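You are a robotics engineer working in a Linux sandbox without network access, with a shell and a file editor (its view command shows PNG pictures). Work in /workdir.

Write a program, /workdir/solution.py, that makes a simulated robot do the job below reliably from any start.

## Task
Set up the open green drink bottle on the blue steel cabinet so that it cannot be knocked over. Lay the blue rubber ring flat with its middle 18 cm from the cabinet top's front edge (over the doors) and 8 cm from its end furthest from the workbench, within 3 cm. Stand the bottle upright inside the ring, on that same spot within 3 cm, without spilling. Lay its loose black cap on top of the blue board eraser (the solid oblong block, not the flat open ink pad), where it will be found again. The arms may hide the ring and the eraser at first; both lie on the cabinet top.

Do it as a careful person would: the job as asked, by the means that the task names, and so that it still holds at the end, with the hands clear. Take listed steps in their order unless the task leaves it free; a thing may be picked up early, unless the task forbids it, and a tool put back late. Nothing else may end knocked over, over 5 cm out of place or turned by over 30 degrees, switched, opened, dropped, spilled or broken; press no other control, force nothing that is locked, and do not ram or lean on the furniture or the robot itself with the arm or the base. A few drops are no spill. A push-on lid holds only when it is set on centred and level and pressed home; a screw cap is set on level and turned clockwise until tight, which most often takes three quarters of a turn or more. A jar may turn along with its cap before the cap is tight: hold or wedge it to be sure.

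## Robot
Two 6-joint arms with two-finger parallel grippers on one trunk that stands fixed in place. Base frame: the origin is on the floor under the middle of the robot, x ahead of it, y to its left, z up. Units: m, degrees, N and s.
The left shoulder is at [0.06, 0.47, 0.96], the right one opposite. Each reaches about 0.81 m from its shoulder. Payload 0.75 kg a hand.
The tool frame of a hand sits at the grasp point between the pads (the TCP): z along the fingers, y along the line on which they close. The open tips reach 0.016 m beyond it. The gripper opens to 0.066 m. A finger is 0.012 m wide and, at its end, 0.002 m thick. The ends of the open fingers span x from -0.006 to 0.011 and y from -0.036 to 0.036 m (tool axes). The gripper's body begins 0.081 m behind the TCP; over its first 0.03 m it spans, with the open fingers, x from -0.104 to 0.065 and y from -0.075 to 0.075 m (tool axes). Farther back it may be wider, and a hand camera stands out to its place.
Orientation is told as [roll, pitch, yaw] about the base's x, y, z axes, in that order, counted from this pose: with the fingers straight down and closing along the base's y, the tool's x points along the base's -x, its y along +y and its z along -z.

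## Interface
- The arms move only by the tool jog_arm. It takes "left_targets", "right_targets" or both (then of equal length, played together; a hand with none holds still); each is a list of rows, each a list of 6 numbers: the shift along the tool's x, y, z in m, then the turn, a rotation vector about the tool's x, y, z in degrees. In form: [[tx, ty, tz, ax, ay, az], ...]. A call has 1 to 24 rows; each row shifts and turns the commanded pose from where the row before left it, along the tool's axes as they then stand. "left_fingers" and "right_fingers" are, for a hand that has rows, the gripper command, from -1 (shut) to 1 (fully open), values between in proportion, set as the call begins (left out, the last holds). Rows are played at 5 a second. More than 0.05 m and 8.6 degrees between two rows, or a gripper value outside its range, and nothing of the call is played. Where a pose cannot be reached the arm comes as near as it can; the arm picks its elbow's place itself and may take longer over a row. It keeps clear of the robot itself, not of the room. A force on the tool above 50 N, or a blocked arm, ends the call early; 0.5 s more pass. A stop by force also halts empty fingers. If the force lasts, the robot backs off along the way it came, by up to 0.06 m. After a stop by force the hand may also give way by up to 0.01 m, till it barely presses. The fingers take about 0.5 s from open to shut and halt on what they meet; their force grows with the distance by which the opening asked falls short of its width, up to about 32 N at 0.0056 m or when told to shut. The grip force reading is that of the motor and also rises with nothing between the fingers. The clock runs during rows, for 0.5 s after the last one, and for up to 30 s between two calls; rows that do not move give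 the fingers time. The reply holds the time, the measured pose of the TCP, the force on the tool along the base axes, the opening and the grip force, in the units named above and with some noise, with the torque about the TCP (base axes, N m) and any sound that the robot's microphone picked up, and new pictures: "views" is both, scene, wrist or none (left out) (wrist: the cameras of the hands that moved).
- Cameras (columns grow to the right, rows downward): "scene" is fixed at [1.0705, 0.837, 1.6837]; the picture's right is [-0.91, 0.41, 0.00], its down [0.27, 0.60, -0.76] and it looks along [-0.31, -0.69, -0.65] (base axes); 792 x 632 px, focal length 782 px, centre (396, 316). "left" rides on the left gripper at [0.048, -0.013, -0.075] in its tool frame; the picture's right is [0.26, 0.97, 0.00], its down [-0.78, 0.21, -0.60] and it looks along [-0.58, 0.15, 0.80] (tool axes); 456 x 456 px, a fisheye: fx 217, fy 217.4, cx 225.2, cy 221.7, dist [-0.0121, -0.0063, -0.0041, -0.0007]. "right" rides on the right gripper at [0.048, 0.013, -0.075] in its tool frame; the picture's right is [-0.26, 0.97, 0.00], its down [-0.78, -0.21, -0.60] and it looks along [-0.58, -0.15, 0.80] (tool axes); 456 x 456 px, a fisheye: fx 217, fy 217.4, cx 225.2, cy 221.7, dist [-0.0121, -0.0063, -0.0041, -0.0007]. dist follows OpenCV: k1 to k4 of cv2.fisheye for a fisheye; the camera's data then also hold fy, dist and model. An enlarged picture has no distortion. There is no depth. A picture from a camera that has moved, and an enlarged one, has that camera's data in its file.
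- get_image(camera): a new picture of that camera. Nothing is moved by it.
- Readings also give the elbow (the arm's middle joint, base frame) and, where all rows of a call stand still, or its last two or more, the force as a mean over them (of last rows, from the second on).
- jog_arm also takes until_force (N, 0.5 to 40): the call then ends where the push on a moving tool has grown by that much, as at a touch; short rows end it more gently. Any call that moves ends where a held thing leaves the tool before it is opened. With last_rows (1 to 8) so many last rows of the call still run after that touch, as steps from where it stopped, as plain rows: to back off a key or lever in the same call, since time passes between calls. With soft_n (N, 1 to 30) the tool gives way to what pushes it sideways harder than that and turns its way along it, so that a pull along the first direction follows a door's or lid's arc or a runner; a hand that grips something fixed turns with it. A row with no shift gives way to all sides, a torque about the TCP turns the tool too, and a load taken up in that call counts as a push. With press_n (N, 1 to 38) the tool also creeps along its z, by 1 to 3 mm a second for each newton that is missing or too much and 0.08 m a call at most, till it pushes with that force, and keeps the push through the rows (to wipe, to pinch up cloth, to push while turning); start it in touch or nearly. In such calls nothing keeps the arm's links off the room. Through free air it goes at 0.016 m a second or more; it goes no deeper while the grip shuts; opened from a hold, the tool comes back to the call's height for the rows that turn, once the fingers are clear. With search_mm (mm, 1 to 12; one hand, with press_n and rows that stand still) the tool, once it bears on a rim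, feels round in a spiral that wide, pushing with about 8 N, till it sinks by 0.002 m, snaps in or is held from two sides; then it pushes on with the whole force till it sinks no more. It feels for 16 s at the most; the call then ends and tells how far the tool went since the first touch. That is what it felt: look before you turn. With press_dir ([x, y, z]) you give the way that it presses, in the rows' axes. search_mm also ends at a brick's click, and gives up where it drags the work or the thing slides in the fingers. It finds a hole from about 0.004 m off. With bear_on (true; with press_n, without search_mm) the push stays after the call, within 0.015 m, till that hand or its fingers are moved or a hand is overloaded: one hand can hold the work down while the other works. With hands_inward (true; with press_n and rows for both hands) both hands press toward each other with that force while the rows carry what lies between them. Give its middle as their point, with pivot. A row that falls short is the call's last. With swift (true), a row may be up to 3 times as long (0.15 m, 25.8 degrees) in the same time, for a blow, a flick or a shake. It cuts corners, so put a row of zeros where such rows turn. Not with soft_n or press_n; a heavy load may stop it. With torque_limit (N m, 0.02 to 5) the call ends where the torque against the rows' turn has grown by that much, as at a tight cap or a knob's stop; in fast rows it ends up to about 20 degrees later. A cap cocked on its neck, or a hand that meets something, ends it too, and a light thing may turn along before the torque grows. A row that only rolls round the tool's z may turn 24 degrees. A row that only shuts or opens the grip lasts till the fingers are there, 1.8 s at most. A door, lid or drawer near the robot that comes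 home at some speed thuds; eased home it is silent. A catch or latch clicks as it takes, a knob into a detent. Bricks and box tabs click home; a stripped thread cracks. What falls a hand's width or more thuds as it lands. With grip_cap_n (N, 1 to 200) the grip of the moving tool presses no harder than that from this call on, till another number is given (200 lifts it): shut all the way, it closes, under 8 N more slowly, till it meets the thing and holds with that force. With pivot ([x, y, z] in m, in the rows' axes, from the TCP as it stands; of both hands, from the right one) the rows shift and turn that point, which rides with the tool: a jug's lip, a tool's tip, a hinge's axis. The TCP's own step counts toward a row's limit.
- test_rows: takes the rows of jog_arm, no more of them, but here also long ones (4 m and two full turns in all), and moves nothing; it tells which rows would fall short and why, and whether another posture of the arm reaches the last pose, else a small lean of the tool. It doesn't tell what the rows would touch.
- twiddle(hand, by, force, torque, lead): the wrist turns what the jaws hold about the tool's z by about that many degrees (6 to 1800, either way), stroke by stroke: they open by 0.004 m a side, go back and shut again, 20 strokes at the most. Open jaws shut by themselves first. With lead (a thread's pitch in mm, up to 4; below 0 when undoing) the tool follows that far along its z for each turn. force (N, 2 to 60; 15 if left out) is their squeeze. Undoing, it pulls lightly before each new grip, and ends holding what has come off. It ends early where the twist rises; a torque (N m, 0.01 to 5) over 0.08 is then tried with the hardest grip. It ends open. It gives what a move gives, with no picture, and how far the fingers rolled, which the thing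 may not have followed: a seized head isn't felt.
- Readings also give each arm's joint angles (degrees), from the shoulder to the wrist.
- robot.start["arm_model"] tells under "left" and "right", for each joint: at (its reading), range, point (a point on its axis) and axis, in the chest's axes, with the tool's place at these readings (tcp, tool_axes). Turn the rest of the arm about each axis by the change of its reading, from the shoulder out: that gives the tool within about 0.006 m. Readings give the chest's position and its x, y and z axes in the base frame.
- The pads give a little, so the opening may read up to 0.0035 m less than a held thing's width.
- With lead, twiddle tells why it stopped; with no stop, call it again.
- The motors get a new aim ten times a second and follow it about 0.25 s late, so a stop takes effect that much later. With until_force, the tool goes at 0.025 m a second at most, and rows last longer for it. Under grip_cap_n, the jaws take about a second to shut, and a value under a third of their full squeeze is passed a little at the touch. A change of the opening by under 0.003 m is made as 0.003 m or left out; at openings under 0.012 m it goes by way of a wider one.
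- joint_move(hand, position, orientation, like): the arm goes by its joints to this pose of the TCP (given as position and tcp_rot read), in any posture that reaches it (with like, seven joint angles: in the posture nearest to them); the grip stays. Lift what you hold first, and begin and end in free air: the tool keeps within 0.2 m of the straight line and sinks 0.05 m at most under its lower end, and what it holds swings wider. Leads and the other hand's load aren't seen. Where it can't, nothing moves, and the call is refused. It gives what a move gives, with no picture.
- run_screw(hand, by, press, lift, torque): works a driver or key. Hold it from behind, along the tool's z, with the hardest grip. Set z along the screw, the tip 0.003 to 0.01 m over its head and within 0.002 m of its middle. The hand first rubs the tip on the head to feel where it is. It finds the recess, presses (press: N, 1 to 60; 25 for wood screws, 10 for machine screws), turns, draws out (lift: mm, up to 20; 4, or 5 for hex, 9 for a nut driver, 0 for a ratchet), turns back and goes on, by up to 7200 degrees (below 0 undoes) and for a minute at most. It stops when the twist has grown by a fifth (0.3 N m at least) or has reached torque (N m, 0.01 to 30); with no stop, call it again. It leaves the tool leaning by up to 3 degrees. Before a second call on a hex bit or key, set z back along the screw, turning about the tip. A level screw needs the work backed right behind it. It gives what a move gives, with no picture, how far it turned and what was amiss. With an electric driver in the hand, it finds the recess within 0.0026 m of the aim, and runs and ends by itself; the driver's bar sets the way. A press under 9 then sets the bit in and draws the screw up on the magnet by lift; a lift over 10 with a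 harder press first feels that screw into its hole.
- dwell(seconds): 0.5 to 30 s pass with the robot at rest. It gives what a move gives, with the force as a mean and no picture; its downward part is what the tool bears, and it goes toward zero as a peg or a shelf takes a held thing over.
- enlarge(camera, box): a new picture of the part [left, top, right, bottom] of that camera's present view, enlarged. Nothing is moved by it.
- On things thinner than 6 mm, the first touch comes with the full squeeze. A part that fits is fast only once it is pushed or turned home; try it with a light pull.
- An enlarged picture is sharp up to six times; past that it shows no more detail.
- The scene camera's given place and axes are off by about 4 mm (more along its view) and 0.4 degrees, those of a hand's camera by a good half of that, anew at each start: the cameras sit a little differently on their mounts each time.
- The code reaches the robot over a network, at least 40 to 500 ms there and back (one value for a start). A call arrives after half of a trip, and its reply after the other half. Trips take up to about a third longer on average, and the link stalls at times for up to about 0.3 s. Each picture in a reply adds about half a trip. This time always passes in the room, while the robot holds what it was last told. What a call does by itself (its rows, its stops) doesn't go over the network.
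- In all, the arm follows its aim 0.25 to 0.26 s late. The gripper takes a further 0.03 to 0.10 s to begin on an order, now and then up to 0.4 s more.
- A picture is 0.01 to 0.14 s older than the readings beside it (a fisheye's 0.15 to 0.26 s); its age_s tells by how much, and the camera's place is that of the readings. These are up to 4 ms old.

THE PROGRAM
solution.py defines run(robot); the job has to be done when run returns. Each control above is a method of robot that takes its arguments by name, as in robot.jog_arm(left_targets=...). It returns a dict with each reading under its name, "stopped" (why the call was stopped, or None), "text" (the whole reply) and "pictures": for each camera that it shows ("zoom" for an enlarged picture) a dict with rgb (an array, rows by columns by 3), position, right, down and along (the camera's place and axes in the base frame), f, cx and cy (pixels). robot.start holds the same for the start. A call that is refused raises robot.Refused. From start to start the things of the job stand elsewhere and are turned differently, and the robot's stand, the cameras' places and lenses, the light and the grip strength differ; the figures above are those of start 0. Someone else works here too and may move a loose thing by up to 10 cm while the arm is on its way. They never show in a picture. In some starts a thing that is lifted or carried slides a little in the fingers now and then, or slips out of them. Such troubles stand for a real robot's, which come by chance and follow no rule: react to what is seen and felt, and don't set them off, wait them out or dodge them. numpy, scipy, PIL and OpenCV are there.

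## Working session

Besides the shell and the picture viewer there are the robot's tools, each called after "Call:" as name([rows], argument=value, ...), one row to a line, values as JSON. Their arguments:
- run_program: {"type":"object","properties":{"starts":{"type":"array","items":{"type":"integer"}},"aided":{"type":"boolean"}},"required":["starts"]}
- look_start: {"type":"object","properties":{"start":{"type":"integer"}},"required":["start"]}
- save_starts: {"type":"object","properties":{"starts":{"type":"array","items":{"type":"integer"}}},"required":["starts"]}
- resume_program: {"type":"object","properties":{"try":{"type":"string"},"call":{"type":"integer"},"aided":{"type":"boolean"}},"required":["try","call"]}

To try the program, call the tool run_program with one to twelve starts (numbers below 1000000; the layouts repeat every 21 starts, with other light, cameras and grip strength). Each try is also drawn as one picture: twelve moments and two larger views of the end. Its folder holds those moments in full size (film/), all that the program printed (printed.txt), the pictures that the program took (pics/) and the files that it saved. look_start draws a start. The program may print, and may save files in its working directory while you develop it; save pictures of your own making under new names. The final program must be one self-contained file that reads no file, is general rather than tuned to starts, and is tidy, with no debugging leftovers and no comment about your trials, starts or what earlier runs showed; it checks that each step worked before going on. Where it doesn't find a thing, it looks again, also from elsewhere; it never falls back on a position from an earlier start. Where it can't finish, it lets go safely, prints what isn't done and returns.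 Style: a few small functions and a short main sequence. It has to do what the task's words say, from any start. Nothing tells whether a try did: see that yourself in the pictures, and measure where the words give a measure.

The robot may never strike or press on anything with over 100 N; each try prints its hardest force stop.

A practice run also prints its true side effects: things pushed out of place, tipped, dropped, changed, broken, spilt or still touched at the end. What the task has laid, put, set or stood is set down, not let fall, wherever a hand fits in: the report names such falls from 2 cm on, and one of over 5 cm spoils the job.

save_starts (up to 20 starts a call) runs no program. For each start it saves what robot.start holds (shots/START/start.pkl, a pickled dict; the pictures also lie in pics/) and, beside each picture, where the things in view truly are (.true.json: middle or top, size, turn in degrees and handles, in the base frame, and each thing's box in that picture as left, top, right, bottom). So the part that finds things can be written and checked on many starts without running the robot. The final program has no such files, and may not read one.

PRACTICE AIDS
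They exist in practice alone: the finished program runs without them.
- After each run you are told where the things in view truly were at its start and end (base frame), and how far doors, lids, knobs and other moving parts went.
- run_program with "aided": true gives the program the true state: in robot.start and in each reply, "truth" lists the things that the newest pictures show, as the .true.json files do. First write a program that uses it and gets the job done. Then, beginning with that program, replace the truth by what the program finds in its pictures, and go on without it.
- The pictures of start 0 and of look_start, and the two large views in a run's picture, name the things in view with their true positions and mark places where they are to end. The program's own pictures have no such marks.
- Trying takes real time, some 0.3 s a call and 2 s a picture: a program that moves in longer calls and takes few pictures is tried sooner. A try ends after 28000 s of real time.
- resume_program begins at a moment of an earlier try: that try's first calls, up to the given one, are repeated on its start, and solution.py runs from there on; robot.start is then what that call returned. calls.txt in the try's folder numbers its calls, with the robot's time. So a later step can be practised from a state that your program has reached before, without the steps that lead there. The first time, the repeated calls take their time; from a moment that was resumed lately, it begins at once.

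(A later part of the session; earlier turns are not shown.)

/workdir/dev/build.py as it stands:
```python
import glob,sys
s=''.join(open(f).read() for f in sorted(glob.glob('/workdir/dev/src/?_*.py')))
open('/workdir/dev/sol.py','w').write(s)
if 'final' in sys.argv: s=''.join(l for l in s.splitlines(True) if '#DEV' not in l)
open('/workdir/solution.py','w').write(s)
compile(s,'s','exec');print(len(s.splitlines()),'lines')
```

```bash
cd /workdir/dev; cat src/c_arm.py
```

```text
# ---------------------------------------------------------------- the arms

LINK, WRIST = 0.303, 0.2  # the length of the upper arm and of the forearm, and from the wrist to the TCP
SHOULDER_LAG, ELBOW_LAG = 4.4, 0.7  # in degrees; the shoulder's is for each metre of reach
FINGERS_DOWN = np.diag([-1.0, 1.0, -1.0])
LEVEL_TILT = 96
# Spheres (x, y, z, radius) that cover the hand, and corners round one open finger, in the tool frame.
HAND_SPHERES = np.array([
    (3, 35, 5, 12), (3, -35, 5, 12), (2, 45, -20, 20), (2, -45, -20, 20), (0, 50, -55, 28), (0, -50, -55, 28),
    (0, 50, -95, 30), (0, -50, -95, 30), (0, 0, -100, 40), (-75, 0, -100, 35), (0, 0, -150, 40),
    (0, 0, -200, 45), (42, 0, -90, 28)]) / 1000
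CAMERA_SPHERE = HAND_SPHERES[-1]
FINGER_HULL = np.array([(-1.4, 33, 16), (8.1, 33, 16), (8.1, 36.4, 16), (-27, 40, -60), (27, 70, -55),
                        (0, 70, -80), (-27, 40, -80)]) / 1000
STILL = [0.0] * 6
RANDOM = np.random.default_rng(0)


def hand_axes(heading, tilt):
    """Tool axes with the fingers tilted from straight down toward a heading, and closing along a level line."""
    return turn(UP * heading) @ turn([0, -tilt, 0]) @ FINGERS_DOWN


def is_level(pose):
    return pose.axes[2, 2] > -0.3


def stand_off(pose, back, up):
    return pose.moved(UP * up - unit(level(pose.axes[:, 2])) * back)


def way_through(start, poses, pace):
    """Poses along straight lines from a start through the given ones, at most `pace` metres apart."""
    way = []
    for last, goal in zip([start, *poses], poses):
        length = max(apart(goal.place, last.place), np.linalg.norm(turn_vector(goal.axes @ last.axes.T)) / 200)
        way += [last.toward(goal, share) for share in np.linspace(0, 1, 2 + int(length / pace))[1:]]
    return way


class Arm:
    """One arm. Its true pose in the scene is its reading with a shift and a twist, which its camera finds."""

    def __init__(self, robot, side):
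        self.robot, self.side, self.reading = robot, side, robot.start
        self.shoulder = np.add(robot.start["chest position"], robot.start["arm_model"][side]["point"][1])
        self.shift, self.twist = np.zeros(3), np.eye(3)
        self.mount = None  # where the hand's camera sees the fingers, in the tool frame
        self.held = None  # a gripped thing, and the pose of the hand when it was there
        self.taken_from, self.slipped = None, False
        self.restart(self.read_pose())

    def restart(self, aim):
        """Begin anew from a commanded pose."""
        self.aim = self.target = aim
        self.raising, self.sag, self.droop = np.zeros(2), np.zeros(3), 0.0

    def read_pose(self):
        rotation = Rotation.from_euler("xyz", self.reading[f"{self.side}_tcp_rot"], degrees=True)
        return Thing(FINGERS, self.reading[f"{self.side}_position"], rotation.as_matrix() @ FINGERS_DOWN)

    def pose(self):
        read = self.read_pose()
        return Thing(FINGERS, read.place + self.shift, read.axes @ self.twist)

    def as_read(self, pose):
        return Thing(FINGERS, pose.place - self.shift, pose.axes @ self.twist.T)

    def correct(self, true_pose):
        read = self.read_pose()
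        self.shift, self.twist = true_pose.place - read.place, read.axes.T @ true_pose.axes

    def gap(self):
        return self.reading[f"{self.side}_finger_gap"]

    def load(self, pose=None):
        """The gripped thing, with the hand as it stands or at a given pose."""
        return self.held[0].carried(self.held[1], pose or self.pose())

    def heading(self, point):
        return np.degrees(np.arctan2(*(point - self.shoulder)[1::-1]))

    def home(self, level_hand):
        """The drawn-back pose for a level hand, or for one that points down."""
        heading = -65 * np.sign(self.shoulder[1])
        place = self.shoulder + turn(UP * heading) @ [0.40 if level_hand else 0.29, 0, 0.2]
        return Thing(FINGERS, place + self.shift, hand_axes(heading, LEVEL_TILT if level_hand else 10) @ self.twist)

    def joints(self, pose):
        """The places of the wrist and of the raised elbow for a pose."""
        span = pose.at(-WRIST) - self.shoulder
        raised = unit(np.cross(span, np.cross(UP, span))) * np.sqrt(max(LINK ** 2 - span @ span / 4, 0))
        return self.shoulder + span, self.shoulder + span / 2 + raised

    def lifts(self, pose):
        """The angles by which the shoulder and the elbow are turned upward for a pose."""
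        span = pose.at(-WRIST) - self.shoulder
        fold = np.arccos(min(np.linalg.norm(span) / (2 * LINK), 1))
        return np.degrees([np.arcsin(unit(span)[2]) + fold, -2 * fold])

    def with_lead(self, pose):
        """The command for a pose: friction holds back the elbow and the shoulder while they raise the arm."""
        wrist, elbow = self.joints(pose)
        axis = unit(np.cross(wrist - self.shoulder, UP))
        leads = self.raising * [SHOULDER_LAG * np.linalg.norm(level(pose.at(-WRIST / 2) - self.shoulder)), ELBOW_LAG]
        for centre, lead in ((elbow, leads[1]), (self.shoulder, leads[0])):
            pose = pose.carried(Thing(None, centre), Thing(None, centre, turn(axis * lead)))
        return pose

    def send(self, rows, fingers=None, **options):
        if fingers is not None:
            options[f"{self.side}_fingers"] = fingers
        self.reading = self.robot.jog_arm(**{f"{self.side}_targets": rows}, **options)
        trace(self, rows)  #DEV
        if self.reading["stopped"]:
            self.slipped |= "left the tool" in self.reading["stopped"]
            self.restart(self.read_pose())
            raise Trouble(f"the {self.side} arm was stopped: {self.reading['stopped']}")

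    def jog(self, poses, pace):
        """Move through poses in straight lines, by at most `pace` metres a row."""
        aims, targets = [], [self.as_read(pose).moved(self.sag, pose.axes[:, 1] * self.droop) for pose in poses]
        for pose in way_through(self.target, targets, pace):
            before = self.raising
            self.raising = np.clip(before + (self.lifts(pose) - self.lifts(self.target)) / 0.2, 0, 1)
            if np.abs(self.raising - before).max() > 0.3:
                aims.append(self.with_lead(self.target))
            aims.append(self.with_lead(pose))
            self.target = pose
        way = [self.aim, *way_through(self.aim, aims, 0.04)]
        rows = [np.r_[a.local(b.place), turn_vector(a.axes.T @ b.axes)].tolist() for a, b in zip(way, way[1:])]
        self.aim = way[-1]
        for first in range(0, len(rows), 23):
            self.send(rows[first:first + 23] + [STILL])

    def swing(self, pose):
        """Go to a pose in line with the arm by its joints, so that the wrist may pass its straight position."""
        goal = self.as_read(pose)
        angles = Rotation.from_matrix(goal.axes @ FINGERS_DOWN).as_euler("xyz", degrees=True)
        like = [self.reading[f"{self.side}_joint angles"][0], 0, 0, 90, 0, -25 if is_level(pose) else 90, 0]
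        self.reading = self.robot.joint_move(hand=self.side, position=goal.place.tolist(),
                                             orientation=angles.tolist(), like=like)
        trace(self, [], (goal.place, goal.axes))  #DEV
        arrived = not self.reading["stopped"] and apart(self.read_pose().place, goal.place) < 0.04
        self.restart(goal if arrived else self.read_pose())
        if not arrived:
            raise Trouble(f"the {self.side} arm did not get to its pose")

    def ease(self, goal, tolerance, stride=0.02):
        """Go slowly and straight to a pose, and make up for the sag that the readings show after each stride."""
        way = way_through(self.pose(), [goal], stride)
        for number, pose in enumerate(way + [goal] * 3, 1):
            self.jog([pose], 0.008)
            miss = pose.place - self.pose().place
            self.sag = np.clip(self.sag + 0.6 * miss, -0.018, 0.018)
            self.droop = np.clip(self.droop + 0.6 * turn_vector(self.pose().axes.T @ pose.axes)[1], -5, 5)
            if number >= len(way) and np.linalg.norm(miss) < tolerance:
                break

    def lower(self, goal, beyond):
        """Go down to a pose and a little beyond it, which the soft joints turn into a light touch."""
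        self.ease(goal.moved(UP * 0.008), 0.003)
        self.jog([goal.moved(UP * -beyond)], 0.002)

    def shut(self, force):
        self.send([STILL] * 6, -1, grip_cap_n=force)

    def open(self, share=1.0):
        self.held, self.slipped = None, False
        self.send([STILL] * 3, 2 * share - 1)

    def view(self):
        """A new picture from the hand's camera, placed in the scene, without the hand and its load."""
        view, read = View(self.robot.get_image(camera=self.side)["pictures"][self.side]), self.read_pose()
        rows, columns = np.indices(view.valid.shape)
        view.valid *= np.hypot(columns - view.data["cx"], rows - view.data["cy"]) < view.data["f"] * 1.03
        if self.mount is None and self.gap() > 0.065:
            fingers = best_fit(view, search(view, [read], 0.001, grid(0.001, 0.008, 0.008, 0.008)),
                               [0.003] * 3 + [0.1] * 3, 0.002)
            log('mount', read.local(fingers.place) * 1e3, '%.2f' % fingers.support)  #DEV
            if fingers.support > PLAIN:
                self.mount = read.local(fingers.place)
        fingers = read if self.mount is None else read.moved(read.axes @ self.mount)
        camera = Thing(None, view.eye, view.axes).carried(fingers, self.pose())
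        view.eye, view.axes = camera.place, camera.axes
        for side in (1, -1):
            view.blank(self.pose().placed((FINGER_HULL - [0, 0.033 - self.gap() / 2, 0]) * [1, side, 1]))
        if self.held:
            view.blank(self.load().placed(self.load().shape.mesh.reshape(-1, 3)))
        return view

    def strain(self, pose):
        """How awkward a pose is, from 0 up; about 1 at the end of the reach or where the wrist would flip."""
        read = self.as_read(pose)
        wrist, elbow = self.joints(read)
        stretch = max(0, np.linalg.norm(wrist - self.shoulder) - 0.575) / 0.028
        if is_level(pose):
            return stretch ** 4
        side = unit(np.cross(UP, wrist - self.shoulder))
        down, aside = read.axes[:, 2] @ np.cross(side, unit(wrist - elbow)), abs(read.axes[:, 2] @ side)
        bend = np.hypot(down, aside) if down > 0 else aside + down
        return stretch ** 4 + (max(0, 0.35 - bend) / 0.25) ** 4

    def spheres(self, pose):
        """The centres and radii of spheres that cover the forearm, the hand and its load."""
        wrist, elbow = self.joints(pose)
        load = self.load(pose).placed(self.held[0].shape.mesh[::4, ::3].reshape(-1, 3)) if self.held else wrist[None]
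        return (np.vstack([pose.placed(HAND_SPHERES[:, :3]), np.linspace(wrist, elbow, 6), load]),
                np.r_[HAND_SPHERES[:, 3], np.full(6, 0.04), np.zeros(len(load))])


def pose_cost(scene, arm, poses, skip=()):
    """For each pose, how awkward it is and how near it comes to things; from about 1 on it will not do."""
    centres, radii = zip(*map(arm.spheres, poses))
    crowding = np.maximum(1 - scene.clearance(np.array(centres), radii[0], skip), 0)
    return 1.5 * (crowding ** 2).sum(-1) + [arm.strain(pose) for pose in poses]


def travel(scene, arm, goal):
    """Move the hand to a pose by a short way that keeps clear of things; a load is kept low."""
    start, ways = arm.pose(), []
    for aside in grid(0.05, 0.15, 0.15, 0):
        for rise in (0, 0.02, 0.04, 0.08, 0.14, 0.2, 0.26):
            floor = [-9, -9, min(start.place[2], goal.place[2]) + rise]
            corners = np.array([start.place, *np.maximum([start.place, goal.place] + aside, floor), goal.place])
            lengths = np.cumsum(np.linalg.norm(np.diff(corners, axis=0), axis=1)) + 1e-6
            ways.append((lengths[-1] + (2 * rise if arm.held else 0), corners, np.r_[0, lengths] / lengths[-1]))
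    best, least = None, np.inf
    for length, corners, shares in sorted(ways, key=lambda way: way[0]):
        if length > least:
            break
        poses = [Thing(FINGERS, [np.interp(share, shares, column) for column in corners.T],
                       start.toward(goal, share).axes) for share in np.r_[shares[1:], np.linspace(0, 1, 22)[1:-1]]]
        cost = length * (1 + 20 * pose_cost(scene, arm, poses[3:]).mean())
        if cost < least:
            best, least = poses[:3], cost
            worst = pose_cost(scene, arm, poses).max()  #DEV
    log('travel', arm.side, *[scene.top.local(p.place) * 1e3 for p in [start] + best], 'worst %.2f' % worst)  #DEV
    arm.jog(best, 0.015 if arm.held else 0.025)


def bend_wrist(scene, arm, level_hand):
    """Change between the level hand and the one that points down. The wrist passes its straight position."""
    if is_level(arm.pose()) != level_hand:
        travel(scene, arm, Thing(FINGERS, arm.home(True).place, arm.home(not level_hand).axes))
        arm.swing(Thing(FINGERS, arm.home(True).place, arm.home(level_hand).axes))


def pose_errors(hand, point, doubt, count):
    """Rows of shifts and rotations at a point that stem from likely errors of a hand's pose; its roll errs most."""
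    rotations = RANDOM.normal(size=(count, 3)) * [60, 60, 140] * doubt @ hand.axes.T
    shifts = RANDOM.normal(size=(count, 3)) * 0.3 * doubt
    return shifts + np.cross(np.radians(rotations), point - hand.place), rotations


def sightings(view, hand, known, around, doubt):
    """Fits of a thing among others in a hand's picture, from trying out errors of the hand's pose, coarse to fine."""
    group, pixel = Thing(Group([known, *around]), known.place), view.pixel_size(known.middle())
    for match in search(view, [group], 225 * doubt * pixel, *pose_errors(hand, known.place, doubt, 25000), count=8):
        for finer in (doubt / 2.5, doubt / 6):
            match, = search(view, [match], 250 * finer * pixel, *pose_errors(hand, known.place, finer, 4000))
        found = fit(view, match, [0.015] * 3 + [2] * 3, 5 * pixel)
        seen = fit(view, known.carried(group, found), [0.004] * 3 + [0.1] * 3, 0.002, around)
        seen.both = found.support, seen.support; seen.found = found  #DEV
        seen.support = min(seen.support, found.support)
        yield seen


def locate(scene, arm, known, doubt):
    """Correct the hand's pose by sighting a known thing and its surroundings. False if they do not fit."""
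    view, hand = arm.view(), arm.pose()
    keep('locate', view, scene, known.shape, doubt, is_level(hand), hand.place, hand.axes)  #DEV
    around = [] if is_level(hand) else [thing for thing in (*scene.things.values(), scene.top) if thing is not known]
    seen = clearest(sightings(view, hand, known, around, doubt))
    log('locate', arm.side, known.shape.name[:6], 'moved', (seen.middle() - known.middle()) * 1e3, turn_vector(seen.axes @ known.axes.T), 'sup %.2f %.2f' % seen.both); snap(view, [seen.found, seen])  #DEV
    if seen.support > SEEN:
        # A round thing by itself does not show a turn about its axis.
        spin = 0 if around else turn_vector(seen.axes @ known.axes.T)[2]
        arm.correct(hand.carried(seen.moved(0, seen.axes[:, 2] * -spin), known))
        log('   shift', arm.shift * 1e3, 'twist', turn_vector(arm.twist))  #DEV
    return seen.support > SEEN
```

```bash
cd /workdir/dev; cat src/d_task.py; cat src/z_dev.py
```

```text
# ---------------------------------------------------------------- taking and setting down

GRIP_WIDTHS = {RING: (0.014, 0.03), BOTTLE: (0.046, 0.063), CAP: (0.052, 0.063)}
CARRY_HEIGHT = 0.038  # of the bottle's foot
COST_LIMIT = 4  # a move whose poses cost more than this is not tried
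LOOK_SPOTS = {"right": np.array([-0.24, -0.05, 0.0]), "left": np.array([-0.12, 0.05, 0.0])}  # on the cabinet top
GRIP_FORCES = {RING: 25, BOTTLE: 200, CAP: 15}
LOOK_OUTS = {RING: [(0.05, 0.06), (0.012, 0.028)], BOTTLE: [(0.11, 0.02), (0.052, 0.006), (0.022, 0.002)],
             CAP: [(0.05, 0.06), (0.035, 0.018)]}  # how far back from the grip, and how far above it


def grasps(arm, thing, tilt, side):
    """Poses, from various headings, in which the hand holds the ring by its tube or the cap across its rim."""
    aside, tip_height = (0.052 * side, 0.002) if thing.shape is RING else (0.0, 0.003)
    poses = []
    for swing in range(-40, 41, 5):
        axes = hand_axes(arm.heading(thing.place) + swing, tilt)
        tip = axes @ [0.008, 0, 0.016]
        pad = level(axes @ [0.004, 0, 0.009])
        poses.append(Thing(FINGERS, thing.place + axes[:, 1] * aside - pad + UP * (tip_height - tip[2]), axes))
    return poses


def easiest_grasp(scene, arm, thing, tilt, side):
    """The cost and pose of the easiest of a thing's grasps, with room to come and go."""
    options, skip = grasps(arm, thing, tilt, side), [thing.shape, TOP]
    under = [ERASER] if scene.top.local(thing.place)[2] > 0.015 else []
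    costs = pose_cost(scene, arm, options, skip + under) + np.linspace(-0.3, 0.3, len(options)) ** 2
    costs += pose_cost(scene, arm, [stand_off(pose, 0.05, 0.03) for pose in options], skip) / 2
    cameras = scene.top.local(np.array([pose.placed(CAMERA_SPHERE[:3]) for pose in options]))
    costs += 100 * (block_distance(CABINET_BLOCK, cameras) < CAMERA_SPHERE[3])
    return costs.min(), options[costs.argmin()]


def plan_low_move(scene, arms, thing, goal):
    """The cost, arm and poses of the easiest way to take the ring or the cap from its place to a goal."""
    plans = []
    for arm, tilt, side in product(arms, range(30, 67, 3), (1, -1) if thing.shape is RING else (0,)):
        costs, poses = zip(*(easiest_grasp(scene, arm, end, tilt, side) for end in (thing, goal)))
        plans.append((sum(costs) + (max(0, tilt - 42) / 22) ** 2, arm, *poses))
    cost, arm, grasp, release = min(plans, key=lambda plan: plan[0]); log('plan', thing.shape.name, arm.side, '%.2f' % cost, *[np.array([np.degrees(np.arccos(-p.axes[2, 2])), np.degrees(np.arctan2(p.axes[1, 2], p.axes[0, 2])) - arm.heading(p.place), arm.strain(p) * 100]) for p in (grasp, release)])  #DEV
    return min(plans, key=lambda plan: plan[0])


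def hook(arm, ring, tilt, side):
    """The pose in which the underside of one fingertip lies just behind the crest of the ring's near side."""
    axes = hand_axes(arm.heading(ring.place), tilt)
    ahead, slope = unit(level(axes[:, 2])), np.radians(78 - tilt)
    touch = ring.middle() - 0.052 * ahead + RING.height / 2 * (np.sin(slope) * ahead + np.cos(slope) * UP)
    return Thing(FINGERS, touch - axes @ [0.009, 0.033 * side, 0.009], axes)


def plan_pull(scene, arms, ring, goal):
    """The cost, arm and poses of the easiest way to draw the ring nearer. Steep fingers hook it best."""
    plans = []
    for arm, swing in product(arms, range(-30, 31, 10)):
        length = np.clip(apart(ring.place, arm.shoulder) - 0.75, 0.03, 0.07)
        end = ring.moved(turn(UP * swing) @ unit(level(arm.shoulder - ring.place)) * length)
        tube = end.placed(RING.probes)
        room = scene.clearance(tube[None], 0.011, (RING, TOP)).min()
        overhang = block_distance(CABINET_BLOCK, level(scene.top.local(tube))).max()
        cost = max(1 - room, 0) + 200 * overhang + (swing / 40) ** 2 + 5 * apart(end.place, goal.place)
        for tilt, side in product(range(45, 68, 2), (1, -1)):
            poses = [hook(arm, ring, tilt, side), hook(arm, end, max(tilt - 12, 45), side)]
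            plans.append((cost + pose_cost(scene, arm, poses, (RING, TOP)).sum() + (tilt - 45) / 16, arm, *poses))
    return min(plans, key=lambda plan: plan[0])


def neck_grasp(arm, bottle):
    """The pose in which a level hand holds the bottle's neck, in line with its arm."""
    axes = hand_axes(0, LEVEL_TILT)
    read = (axes @ arm.twist.T)[:, 2]
    axes = turn(UP * (arm.heading(bottle.place - arm.shift) - np.degrees(np.arctan2(read[1], read[0])))) @ axes
    return Thing(FINGERS, bottle.at(0.171) - axes @ [0.003, 0, 0.003], axes)


def is_gripping(arm):
    least, most = GRIP_WIDTHS[arm.held[0].shape]
    return least < arm.gap() < most and not arm.slipped


def check_grip(arm):
    if not is_gripping(arm):
        raise Trouble(f"the {arm.held[0].shape.name} is not in the fingers")


def close_in(scene, arm, shape, grasp):
    """Approach a grasp by way of look-outs, where the hand locates itself. Returns the grasp as it then stands."""
    bend_wrist(scene, arm, shape is BOTTLE)
    travel(scene, arm, stand_off(grasp, *LOOK_OUTS[shape][0]))
    for number, look_out in enumerate(LOOK_OUTS[shape]):
        arm.ease(stand_off(grasp, *look_out), 0.004, 0.03)
        if scene.recheck(shape) == "moved" or not locate(scene, arm, scene.things[shape], 0.012 if number else 0.04):
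            raise Trouble(f"the {shape.name} is no longer where it was")
        if shape is BOTTLE:
            grasp = neck_grasp(arm, scene.things[BOTTLE])
    return grasp


def take(scene, arm, shape, grasp):
    """Grip a thing and lift it a little."""
    arm.ease(close_in(scene, arm, shape, grasp), 0.002, 0.015)
    log('at grasp', grasp.local(arm.pose().place) * 1e3); peek(scene, arm, shape)  #DEV
    arm.shut(GRIP_FORCES[shape])
    log('gap', arm.gap())  #DEV
    arm.taken_from = scene.things.pop(shape)
    arm.held = arm.taken_from, arm.pose()
    check_grip(arm)
    arm.ease(stand_off(arm.pose(), 0, 0.016), 0.005, 0.03)
    check_grip(arm)


def pull_ring(scene, arm, start, end):
    close_in(scene, arm, RING, start)
    arm.lower(start, 0.012)
    peek(scene, arm, RING)  #DEV
    arm.jog([end.moved(UP * -0.012)], 0.006)
    peek(scene, arm, RING)  #DEV
    arm.jog([end.moved(UP * 0.04)], 0.008)


def let_go(scene, arm, height=0.0):
    """Open the hand on a thing that rests at a height over the top."""
    thing = scene.rested(arm.load(), height)
    scene.things[thing.shape] = thing
    arm.open(0.6 if thing.shape is RING else 1.0)


def put_low(scene, arm, goal, release):
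    """Carry the ring or the cap to a goal, with the hand turned as in `release`, and set it down."""
    release = release.moved(goal.place - arm.load(release).place)
    travel(scene, arm, stand_off(release, 0, 0.022))
    check_grip(arm)
    arm.lower(release, 0.005)
    peek(scene, arm, goal.shape)  #DEV
    let_go(scene, arm, scene.top.local(goal.place)[2])


def sight_bottle(scene, arm):
    """Measure the bottle in the hand with the scene camera."""
    check_grip(arm)
    bottle = scene.measure(arm.load(), AFLOAT)
    log('held', bottle, 'vs expected', (bottle.place - arm.load().place) * 1e3, 'top', scene.top.local(bottle.place) * 1e3); truth(scene)  #DEV
    if bottle.support > SEEN:
        arm.held = bottle, arm.pose()


def holding_bottle(scene, arm, foot):
    """The pose of the hand, in line with its arm, that brings the bottle upright with its foot at a place."""
    sight_bottle(scene, arm)
    bottle, read = arm.load(), arm.read_pose().axes[:, 2]
    swing = arm.heading(foot - arm.shift) - np.degrees(np.arctan2(read[1], read[0]))
    righting = np.degrees(np.cross(bottle.axes[:, 2], scene.top.axes[:, 2])) * 0.6
    return arm.pose().carried(bottle, bottle.moved(foot - bottle.place, righting).moved(0, UP * swing))


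def carry_bottle(scene, arm, foot):
    """Carry the bottle to a place just over the ring's height."""
    arm.ease(holding_bottle(scene, arm, scene.rested(arm.load(), CARRY_HEIGHT).place), 0.003)
    arm.jog([holding_bottle(scene, arm, foot + UP * CARRY_HEIGHT)], 0.012)


def put_bottle(scene, arm, foot):
    """Lower the bottle onto a place below it, under the scene camera's eye."""
    for height in (0.027, 0.015):
        pose = holding_bottle(scene, arm, foot + UP * height)
        if arm.load().place[2] > foot[2] + height - 0.008:
            arm.ease(pose, 0.002)
    arm.lower(holding_bottle(scene, arm, foot), 0.007)
    sight_bottle(scene, arm)  #DEV
    let_go(scene, arm)


def put_back(scene, arm):
    """Set a thing that is still in the fingers down where it was taken from."""
    origin = arm.taken_from
    if not is_gripping(arm):
        let_go(scene, arm)
    elif origin.shape is BOTTLE:
        if apart(level(origin.place), level(arm.load().place)) > 0.015:
            carry_bottle(scene, arm, origin.place)
        put_bottle(scene, arm, origin.place)
    else:
        put_low(scene, arm, origin, arm.held[1])


def park(scene, arm):
    """Empty the hand and draw it back."""
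    if arm.held:
        put_back(scene, arm)
    home = arm.home(is_level(arm.pose()))
    if scene.top is None:
        arm.swing(home)
    elif apart(home.place, arm.pose().place) > 0.04:
        if pose_cost(scene, arm, [arm.pose()])[0] > 0.2:
            arm.jog([stand_off(arm.pose(), 0.004, 0.02), stand_off(arm.pose(), 0.04, 0.045)], 0.008)
        travel(scene, arm, home)
        arm.swing(home)
    if arm.gap() < 0.065:
        arm.open()


# ---------------------------------------------------------------- the job

def look_down(scene, arm, missing):
    """Let a hand locate itself from above the top's near part, and look for missing things from there."""
    spot = scene.top.placed(LOOK_SPOTS[arm.side])
    bend_wrist(scene, arm, False)
    travel(scene, arm, stand_off(Thing(FINGERS, spot, hand_axes(arm.heading(spot), 40)), 0.2, 0.245))
    if locate(scene, arm, scene.top, 0.04):
        for shape in missing:
            view = arm.view()
            scene.note(best_fit(view, scene.sweep_top(view, shape, 5), RESTING, 0.008, scene.others(shape)))
            snap(view, [t for t in scene.things.values() if t.shape is shape])  #DEV
    park(scene, arm)


def survey(scene, arms):
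    """Draw the hands back and find the things. The hands look too at first, and if the scene camera misses one."""
    for arm in arms:
        park(scene, arm)
    first = scene.top is None
    if first:
        scene.find_top()
        scene.range_top()
    missing = [shape for shape in (BOTTLE, ERASER, RING, CAP) if not scene.find(shape)]
    for arm in arms:
        missing = [shape for shape in missing if shape not in scene.things]
        if first or missing:
            look_down(scene, arm, missing)
    truth(scene)  #DEV


def lay_ring(scene, arms):
    ring, goal = scene.need(RING), Thing(RING, scene.top.placed(RING_SPOT), scene.top.axes)
    if apart(scene.need(BOTTLE).place, ring.place) < RING.radius:
        raise Trouble("the ring cannot be moved with the bottle in it")
    if scene.clearance(goal.placed(RING.probes)[None], 0.008, (RING, TOP)).min() < 0:
        raise Trouble("the ring's spot is not free")
    cost, arm, grasp, release = plan_low_move(scene, arms, ring, goal)
    pull_cost, *pull = plan_pull(scene, arms, ring, goal) if cost > 1 else [np.inf]
    if pull: log('pull', pull_cost, pull[0].side, 180 - pull[1].lean())  #DEV
    if pull_cost < min(cost + 0.7, 15):
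        pull_ring(scene, *pull)
    elif cost < COST_LIMIT:
        take(scene, arm, RING, grasp)
        put_low(scene, arm, goal, release)
    else:
        raise Trouble("the ring cannot be reached")


def stand_bottle(scene, arms):
    bottle, goal = scene.need(BOTTLE), Thing(BOTTLE, scene.need(RING).place)
    costs = [round(pose_cost(scene, arm, [neck_grasp(arm, end) for end in (bottle, goal)], [BOTTLE]).sum())
             for arm in arms]
    log('bcost', [pose_cost(scene, arm, [neck_grasp(arm, end) for end in (bottle, goal)], [BOTTLE]) for arm in arms])  #DEV
    if min(costs) > COST_LIMIT:
        raise Trouble("the bottle cannot be brought to the ring")
    arm = arms[np.argmin(costs)]
    take(scene, arm, BOTTLE, neck_grasp(arm, bottle))
    gripped = arm.load()
    sight_bottle(scene, arm)
    if gripped.place[2] - arm.load().place[2] > 0.008:
        raise Trouble("the bottle has slid in the fingers")
    carry_bottle(scene, arm, goal.place)
    if scene.recheck(RING, [arm.load()]) != "there":
        raise Trouble("the ring is no longer where it was")
    put_bottle(scene, arm, goal.place)


def lay_cap(scene, arms):
    goal = Thing(CAP, scene.need(ERASER).at(ERASER.height), scene.top.axes)
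    cost, arm, grasp, release = plan_low_move(scene, arms, scene.need(CAP), goal)
    if cost > COST_LIMIT:
        raise Trouble("the cap cannot be brought to the eraser")
    take(scene, arm, CAP, grasp)
    travel(scene, arm, stand_off(release, 0.015, 0.035))
    log('believed cap', scene.top.local(arm.load().middle()) * 1e3, 'eraser', scene.top.local(scene.things[ERASER].middle()) * 1e3); truth(scene)  #DEV
    state = scene.recheck(ERASER, [arm.load()])
    if state == "moved" or not (locate(scene, arm, scene.things[ERASER], 0.015) or state == "there"):
        raise Trouble("the eraser is no longer where it was")
    log('believed2 cap', scene.top.local(arm.load().middle()) * 1e3)  #DEV
    put_low(scene, arm, goal, release)


def unfinished(scene):
    """The steps that the last survey does not show as done, in their order."""
    def near(shape, place, tolerance):
        return shape in scene.things and apart(scene.things[shape].place, place) < tolerance

    things, spot = scene.things, scene.top.placed(RING_SPOT)
    inside = RING in things and near(BOTTLE, things[RING].place, 0.011)
    done = {lay_ring: near(RING, spot, 0.022 if inside else 0.013), stand_bottle: inside and near(BOTTLE, spot, 0.022),
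            lay_cap: ERASER in things and near(CAP, things[ERASER].at(ERASER.height), 0.015)}
    return [step for step in STEPS if not done[step]]


STEPS = {lay_ring: "laying the ring on its spot", stand_bottle: "standing the bottle in the ring",
         lay_cap: "laying the cap on the eraser"}


def run(robot):
    scene, arms = Scene(robot), [Arm(robot, "right"), Arm(robot, "left")]
    to_do = list(STEPS)
    for rounds_left in range(14, 0, -1):
        try:
            survey(scene, arms)
            to_do = unfinished(scene)
            if not to_do or rounds_left <= 2:
                break
            to_do[0](scene, arms)
        except (Trouble, robot.Refused) as trouble:
            print(f"Trouble: {trouble}")
            log('TROUBLE', trouble)  #DEV
    print("Not done: " + "; ".join(STEPS[step] for step in to_do) if to_do else "Done.")
np.set_printoptions(precision=1, suppress=True, linewidth=200)  #DEV
_LOG, _N, _T = [], [0], []  #DEV
def log(tag, t=None, *more):  #DEV
    if isinstance(t, Thing): t = '%s %s lean %.1f sup %.2f sc %.2f' % (getattr(t.shape, 'name', ''), t.place * 1e3, t.lean(), t.support, getattr(t, 'score', 0))  #DEV
    _LOG.append(' '.join(str(x) for x in (tag, t, *more)))  #DEV
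def trace(arm, rows, goal=None):  #DEV
    _T.append((arm.side, rows, goal, {k: v for k, v in arm.reading.items() if k.startswith(arm.side) or k in ('time_s', 'text')}, arm.held[0].shape.name if arm.held else None))  #DEV
    r = arm.reading; cmd = arm.read_pose().place - arm.target.place + arm.sag  #DEV
    _LOG.append('  . %.1f %s n%d miss %s at %s q %s F %s gap %.1f %s' % (r['time_s'], arm.side[0], len(rows), cmd * 1e3, arm.read_pose().place * 1e3, np.round(r[arm.side + '_joint angles']).astype(int), np.round(r[arm.side + '_force']).astype(int), arm.gap() * 1e3, r['stopped'] or ''))  #DEV
def snap(view, things):  #DEV
    im = view.data['rgb'][:, :, ::-1].copy(); _N[0] += 1  #DEV
    for t in things:  #DEV
        P, r, c = t.dbg[:3] if hasattr(t, 'dbg') else (lambda P: (P, np.zeros(len(P)), np.full(len(P), 9)))(t.outline(view.eye)[0])  #DEV
        for u, rr, cc in zip(view.project(P), r, c): cv2.circle(im, tuple(np.round(np.clip(u, -99, 9999)).astype(int).tolist()), 1, (0, 255, 255) if abs(rr) < 1 and cc > 3 else (0, 0, 255), -1)  #DEV
    cv2.imwrite('snap%02d.jpg' % _N[0], im); _LOG.append('   snap %d' % _N[0])  #DEV
def peek(scene, arm, shape):  #DEV
    t = arm.load() if arm.held else scene.things[shape]; snap(arm.view(), [t.moved(0)]); snap(scene.view(t), [t.moved(0)]); truth(scene)  #DEV
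def truth(scene):  #DEV
    if 'truth' not in scene.robot.start: return  #DEV
    T = {t['name']: t for t in scene.robot.get_image(camera='scene')['truth']}; tt = T['steel cabinet top']; tt = Thing(TOP, tt['top'], turn(UP * (tt['yaw'] + 180)))  #DEV
    log('   truth', *['%s %s t%s' % (n[-4:], tt.local(np.array(T[n]['centre'])) * 1e3, T[n].get('tilt')) for n in ('ball ring', 'drink bottle', 'lid', 'board eraser') if n in T])  #DEV
_K = []  #DEV
def keep(kind, view, scene, shape, *more):  #DEV
    if kind == 'locate' or shape is not BOTTLE: _K.append((kind, dict(view.data, rgb=cv2.imencode('.png', view.data['rgb'])[1]), view.eye, view.axes, cv2.imencode('.png', view.valid.astype(np.uint8))[1], {t.shape.name: (t.place, t.axes) for t in [scene.top, *scene.things.values()]}, shape.name, more))  #DEV
_run = run  #DEV
def run(robot):  #DEV
    import traceback  #DEV
    try: _run(robot)  #DEV
    except Exception: print(traceback.format_exc()[-600:]); _LOG.append(traceback.format_exc())  #DEV
    finally: __import__('pickle').dump(_K, open('keep.pkl', 'wb')); __import__('pickle').dump(_T, open('trace.pkl', 'wb')); open('log.txt', 'w').write('\n'.join(_LOG) + '\n')  #DEV
```

```bash
cd /workdir/dev; python3 build.py; tail -5 /workdir/solution.py | cut -c1-150; cat rep.py; ls /workdir /workdir/runs 2>/dev/null | head -50
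```

```text
1133 lines
def run(robot):  #DEV
    import traceback  #DEV
    try: _run(robot)  #DEV
    except Exception: print(traceback.format_exc()[-600:]); _LOG.append(traceback.format_exc())  #DEV
    finally: __import__('pickle').dump(_K, open('keep.pkl', 'wb')); __import__('pickle').dump(_T, open('trace.pkl', 'wb')); open('log.txt', 'w').write
import sys,glob,re,numpy as np
def nums(s): return np.array(re.findall(r'-?\d+\.?\d*(?:e[-+]\d+)?',s),float)
for d in sorted(glob.glob(f'/workdir/runs/{sys.argv[1]}_start*'),key=lambda d:int(d.split('start')[1])):
    L=open(d+'/log.txt').read().splitlines();o=[d.split('start')[1]]
    sup={}
    for l in L:
        w=l.split()
        if not w:continue
        if w[0]=='find' and float(w[w.index('sup')+1])>.5:sup.setdefault(w[1][0],[]).append(float(w[w.index('sup')+1]))
        if w[0] in('top','range'):sup.setdefault(w[0][:2],[]).append(float(w[w.index('sup')+1]))
        if w[0]=='mount':sup.setdefault('m',[]).append(float(w[-1]))
        if w[0]=='locate' and w[2]=='cabine':w[2]='T'
        if w[0]=='held':sup.setdefault('h',[]).append(float(w[w.index('sup')+1]))
        if w[0]=='locate':sup.setdefault(w[2][0].upper(),[]).append(float(w[-1]));sup.setdefault('G',[]).append(float(w[-2]))
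    o.append(' '.join('%s%.0f'%(k,100*min(v)) for k,v in sorted(sup.items())))
    o.append('plan '+' '.join(l.split()[2][0]+l.split()[3] for l in L if l.startswith('plan')))
    o.append('worst %.2f'%max([float(l.split()[-1]) for l in L if l.startswith('travel')]+[0]))
    0 and o.append('gap '+' '.join('%.0f'%(1e3*float(l.split()[1])) for l in L if l.startswith('gap')))
    S=np.array([nums(l) for l in L if l.startswith('   shift')]+[[0]*6])
    o.append('sh %.0f tw %.1f'%(np.linalg.norm(S[:,:3],axis=1).max(),np.linalg.norm(S[:,3:],axis=1).max()))
    o.append('lean %.1f'%max([float(l.split('lean')[1].split()[0]) for l in L if l.startswith('held')]+[0]))
    T=[nums(re.sub(r' t\d+','',l)) for l in L if l.startswith('   truth')];T=[t.reshape(4,3) for t in T if len(t)==12]
    if T: o.append('err r%.0f b%.0f c%.0f e%.0f'%(*[np.linalg.norm(T[-1][i,:2]-[-300,47]) for i in(0,1)],np.linalg.norm(T[-1][2]-T[-1][3]-[0,0,23]),np.linalg.norm(T[-1][3]-T[0][3])))
    o.append('slid %.0f'%min([nums(l.split('expected')[1])[2] for l in L if l.startswith('held')]+[0]))
    o.append("tr %d"%sum(l.startswith("TROUBLE") for l in L))
    print(' | '.join(o))
/workdir:
dev
pics
runs
shots
solution.py
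start0

/workdir/runs:
002_start0
003_start0
004_start0
004_start1
004_start10
004_start12
004_start13
004_start15
004_start16
004_start3
004_start4
004_start5
004_start7
004_start8
008_start0
009_start1
009_start2
009_start3
009_start4
009_start5
009_start6
010_start4
010_start7
010_start8
010_start9
011_start4
011_start5
011_start7
011_start8
012_start10
012_start11
012_start12
012_start13
012_start14
012_start15
012_start16
012_start17
012_start18
012_start19
013_start1
013_start13
```

Call:
run_program(starts=[105,106,107,108,109,110,111,112,113,114,115,116], aided=false)

```text
start 105: the program ran to its end; ended at 228 s after 126 calls; force stops 0; side effects: none; picture: runs/023_start105/film.png
truly, at the start (base frame, m): ball ring middle [0.627, -0.137, 0.91], turned 139.0 degrees; steel cabinet top top [0.778, 0.151, 0.9], turned -136.0 degrees; drink bottle middle [0.414, 0.055, 0.994], turned -119.0 degrees; lid middle [0.501, 0.138, 0.908], turned 134.0 degrees; board eraser middle [0.671, 0.085, 0.915], turned -31.0 degrees
truly, at the end (base frame, m): ball ring middle [0.538, -0.019, 0.91], turned 172.0 degrees; steel cabinet top top [0.778, 0.151, 0.9], turned -136.0 degrees; drink bottle middle [0.538, -0.02, 0.994], turned -132.0 degrees; lid middle [0.675, 0.081, 0.938], turned 153.0 degrees; board eraser middle [0.673, 0.084, 0.915], turned -31.0 degrees
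Done.

start 106: the program ran to its end; ended at 261 s after 131 calls; force stops 0; side effects: none; picture: runs/023_start106/film.png
truly, at the start (base frame, m): ball ring middle [0.652, -0.019, 0.905], turned 142.0 degrees; steel cabinet top top [0.768, 0.271, 0.894], turned -128.0 degrees; drink bottle middle [0.428, 0.119, 0.988], turned 119.0 degrees; lid middle [0.495, 0.218, 0.902], turned 142.0 degrees; board eraser middle [0.691, 0.183, 0.909], turned -45.0 degrees
truly, at the end (base frame, m): ball ring middle [0.554, 0.068, 0.905], turned 161.0 degrees; steel cabinet top top [0.768, 0.271, 0.894], turned -128.0 degrees; drink bottle middle [0.553, 0.068, 0.988], turned 108.0 degrees; lid middle [0.695, 0.182, 0.932], turned 137.0 degrees; board eraser middle [0.693, 0.183, 0.909], turned -45.0 degrees
Done.

start 107: the program ran to its end; ended at 253 s after 128 calls; force stops 0; side effects: none; picture: runs/023_start107/film.png
truly, at the start (base frame, m): ball ring middle [0.634, -0.192, 0.911], turned 131.0 degrees; steel cabinet top top [0.802, 0.072, 0.9], turned -139.0 degrees; drink bottle middle [0.458, 0.003, 0.994], turned -85.0 degrees; lid middle [0.525, 0.071, 0.908], turned 131.0 degrees; board eraser middle [0.65, 0.108, 0.915], turned 128.0 degrees
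truly, at the end (base frame, m): ball ring middle [0.558, -0.09, 0.911], turned 152.0 degrees; steel cabinet top top [0.802, 0.072, 0.9], turned -139.0 degrees; drink bottle middle [0.559, -0.09, 0.994], turned -98.0 degrees; lid middle [0.65, 0.106, 0.938], turned 140.0 degrees; board eraser middle [0.65, 0.11, 0.915], turned 128.0 degrees
Done.

start 108: the program ran to its end; ended at 262 s after 148 calls; force stops 0; side effects: none; picture: runs/023_start108/film.png
truly, at the start (base frame, m): ball ring middle [0.626, -0.15, 0.914], turned -37.0 degrees; steel cabinet top top [0.781, 0.107, 0.903], turned -137.0 degrees; drink bottle middle [0.409, 0.015, 0.997], turned 153.0 degrees; lid middle [0.503, 0.098, 0.911], turned 133.0 degrees; board eraser middle [0.67, 0.032, 0.918], turned -1.0 degrees
truly, at the end (base frame, m): ball ring middle [0.531, -0.05, 0.914], turned 25.0 degrees; steel cabinet top top [0.781, 0.107, 0.903], turned -137.0 degrees; drink bottle middle [0.533, -0.049, 0.997], turned 141.0 degrees; lid middle [0.673, 0.032, 0.941], turned 114.0 degrees; board eraser middle [0.67, 0.032, 0.918], turned -1.0 degrees
truly, parts that move: right steel cabinet door turns from 0 (shut) to 105 (open) degrees: 0 at the start, 0 to 0 on the way, 0 at the end
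Trouble: the ring is no longer where it was
Done.

start 109: the program ran to its end; ended at 232 s after 135 calls; force stops 0; side effects: none; picture: runs/023_start109/film.png
truly, at the start (base frame, m): ball ring middle [0.645, -0.146, 0.907], turned 136.0 degrees; steel cabinet top top [0.796, 0.093, 0.896], turned -139.0 degrees; drink bottle middle [0.429, 0.012, 0.99], turned -167.0 degrees; lid middle [0.518, 0.092, 0.904], turned 131.0 degrees; board eraser middle [0.691, 0.047, 0.911], turned 72.0 degrees
truly, at the end (base frame, m): ball ring middle [0.543, -0.069, 0.907], turned 148.0 degrees; steel cabinet top top [0.796, 0.093, 0.896], turned -139.0 degrees; drink bottle middle [0.543, -0.067, 0.99], turned -177.0 degrees; lid middle [0.691, 0.047, 0.934], turned 118.0 degrees; board eraser middle [0.691, 0.047, 0.911], turned 72.0 degrees
truly, parts that move: right steel cabinet door turns from 0 (shut) to 105 (open) degrees: 0 at the start, 0 to 0 on the way, 0 at the end
Done.

start 110: the program ran to its end; ended at 257 s after 135 calls; force stops 0; side effects: none; picture: runs/023_start110/film.png
truly, at the start (base frame, m): ball ring middle [0.623, -0.053, 0.913], turned -118.0 degrees; steel cabinet top top [0.719, 0.231, 0.902], turned -129.0 degrees; drink bottle middle [0.368, 0.087, 0.996], turned -80.0 degrees; lid middle [0.446, 0.18, 0.91], turned 141.0 degrees; board eraser middle [0.632, 0.172, 0.917], turned -91.0 degrees
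truly, at the end (base frame, m): ball ring middle [0.504, 0.031, 0.913], turned -86.0 degrees; steel cabinet top top [0.719, 0.231, 0.902], turned -129.0 degrees; drink bottle middle [0.505, 0.032, 0.996], turned -93.0 degrees; lid middle [0.638, 0.171, 0.94], turned 150.0 degrees; board eraser middle [0.635, 0.171, 0.917], turned -91.0 degrees
Done.

start 111: the program ran to its end; ended at 297 s after 156 calls; force stops 0; side effects: none; picture: runs/023_start111/film.png
truly, at the start (base frame, m): ball ring middle [0.662, -0.118, 0.919], turned 52.0 degrees; steel cabinet top top [0.793, 0.159, 0.908], turned -134.0 degrees; drink bottle middle [0.45, 0.081, 1.002], turned 139.0 degrees; lid middle [0.517, 0.135, 0.916], turned 136.0 degrees; board eraser middle [0.726, 0.157, 0.923], turned -11.0 degrees
truly, at the end (base frame, m): ball ring middle [0.557, -0.018, 0.919], turned 61.0 degrees; steel cabinet top top [0.793, 0.159, 0.908], turned -134.0 degrees; drink bottle middle [0.558, -0.014, 1.002], turned 123.0 degrees; lid middle [0.728, 0.159, 0.946], turned 132.0 degrees; board eraser middle [0.726, 0.157, 0.923], turned -11.0 degrees
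Trouble: the right arm was stopped: stopped in row 9 (right hand): the held thing left the tool; the commanded pose is now the measured one
Done.

start 112: the program ran to its end; ended at 227 s after 130 calls; force stops 0; side effects: none; picture: runs/023_start112/film.png
truly, at the start (base frame, m): ball ring middle [0.628, -0.092, 0.911], turned -131.0 degrees; steel cabinet top top [0.813, 0.154, 0.9], turned -139.0 degrees; drink bottle middle [0.456, 0.085, 0.994], turned 117.0 degrees; lid middle [0.535, 0.154, 0.908], turned 131.0 degrees; board eraser middle [0.682, 0.088, 0.915], turned 97.0 degrees
truly, at the end (base frame, m): ball ring middle [0.56, -0.003, 0.911], turned -122.0 degrees; steel cabinet top top [0.813, 0.154, 0.9], turned -139.0 degrees; drink bottle middle [0.559, 0.0, 0.994], turned 102.0 degrees; lid middle [0.687, 0.085, 0.938], turned 143.0 degrees; board eraser middle [0.685, 0.087, 0.915], turned 98.0 degrees
Done.

start 113: the program ran to its end; ended at 224 s after 129 calls; force stops 0; side effects: none; picture: runs/023_start113/film.png
truly, at the start (base frame, m): ball ring middle [0.641, -0.095, 0.909], turned 130.0 degrees; steel cabinet top top [0.813, 0.166, 0.899], turned -140.0 degrees; drink bottle middle [0.462, 0.097, 0.992], turned -173.0 degrees; lid middle [0.536, 0.169, 0.906], turned 130.0 degrees; board eraser middle [0.695, 0.077, 0.913], turned -119.0 degrees
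truly, at the end (base frame, m): ball ring middle [0.563, 0.009, 0.909], turned 156.0 degrees; steel cabinet top top [0.813, 0.166, 0.899], turned -140.0 degrees; drink bottle middle [0.564, 0.009, 0.992], turned 175.0 degrees; lid middle [0.699, 0.072, 0.936], turned 136.0 degrees; board eraser middle [0.696, 0.077, 0.913], turned -119.0 degrees
Done.

start 114: the program ran to its end; ended at 230 s after 132 calls; force stops 0; side effects: none; picture: runs/023_start114/film.png
truly, at the start (base frame, m): ball ring middle [0.661, -0.117, 0.907], turned -130.0 degrees; steel cabinet top top [0.797, 0.186, 0.896], turned -131.0 degrees; drink bottle middle [0.46, 0.07, 0.99], turned 109.0 degrees; lid middle [0.522, 0.145, 0.904], turned 139.0 degrees; board eraser middle [0.68, 0.092, 0.911], turned 106.0 degrees
truly, at the end (base frame, m): ball ring middle [0.576, -0.005, 0.907], turned -111.0 degrees; steel cabinet top top [0.797, 0.186, 0.896], turned -131.0 degrees; drink bottle middle [0.576, -0.006, 0.99], turned 97.0 degrees; lid middle [0.684, 0.089, 0.934], turned 115.0 degrees; board eraser middle [0.681, 0.092, 0.911], turned 106.0 degrees
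Done.

start 115: the program ran to its end; ended at 259 s after 128 calls; force stops 0; side effects: none; picture: runs/023_start115/film.png
truly, at the start (base frame, m): ball ring middle [0.647, -0.157, 0.909], turned 37.0 degrees; steel cabinet top top [0.753, 0.067, 0.899], turned -141.0 degrees; drink bottle middle [0.396, 0.008, 0.993], turned 121.0 degrees; lid middle [0.476, 0.077, 0.907], turned 129.0 degrees; board eraser middle [0.61, 0.02, 0.914], turned 10.0 degrees
truly, at the end (base frame, m): ball ring middle [0.492, -0.075, 0.909], turned 82.0 degrees; steel cabinet top top [0.753, 0.067, 0.899], turned -141.0 degrees; drink bottle middle [0.493, -0.074, 0.993], turned 108.0 degrees; lid middle [0.614, 0.019, 0.937], turned 119.0 degrees; board eraser middle [0.612, 0.018, 0.914], turned 11.0 degrees
Done.

start 116: the program ran to its end; ended at 246 s after 144 calls; force stops 0; side effects: none; picture: runs/023_start116/film.png
truly, at the start (base frame, m): ball ring middle [0.602, -0.056, 0.902], turned 138.0 degrees; steel cabinet top top [0.738, 0.226, 0.891], turned -132.0 degrees; drink bottle middle [0.388, 0.1, 0.985], turned 82.0 degrees; lid middle [0.462, 0.192, 0.899], turned 138.0 degrees; board eraser middle [0.636, 0.18, 0.906], turned 175.0 degrees
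truly, at the end (base frame, m): ball ring middle [0.51, 0.038, 0.902], turned 159.0 degrees; steel cabinet top top [0.738, 0.226, 0.891], turned -132.0 degrees; drink bottle middle [0.509, 0.039, 0.985], turned 70.0 degrees; lid middle [0.639, 0.178, 0.929], turned 146.0 degrees; board eraser middle [0.638, 0.178, 0.906], turned 175.0 degrees
Trouble: the ring is no longer where it was
Done.
```

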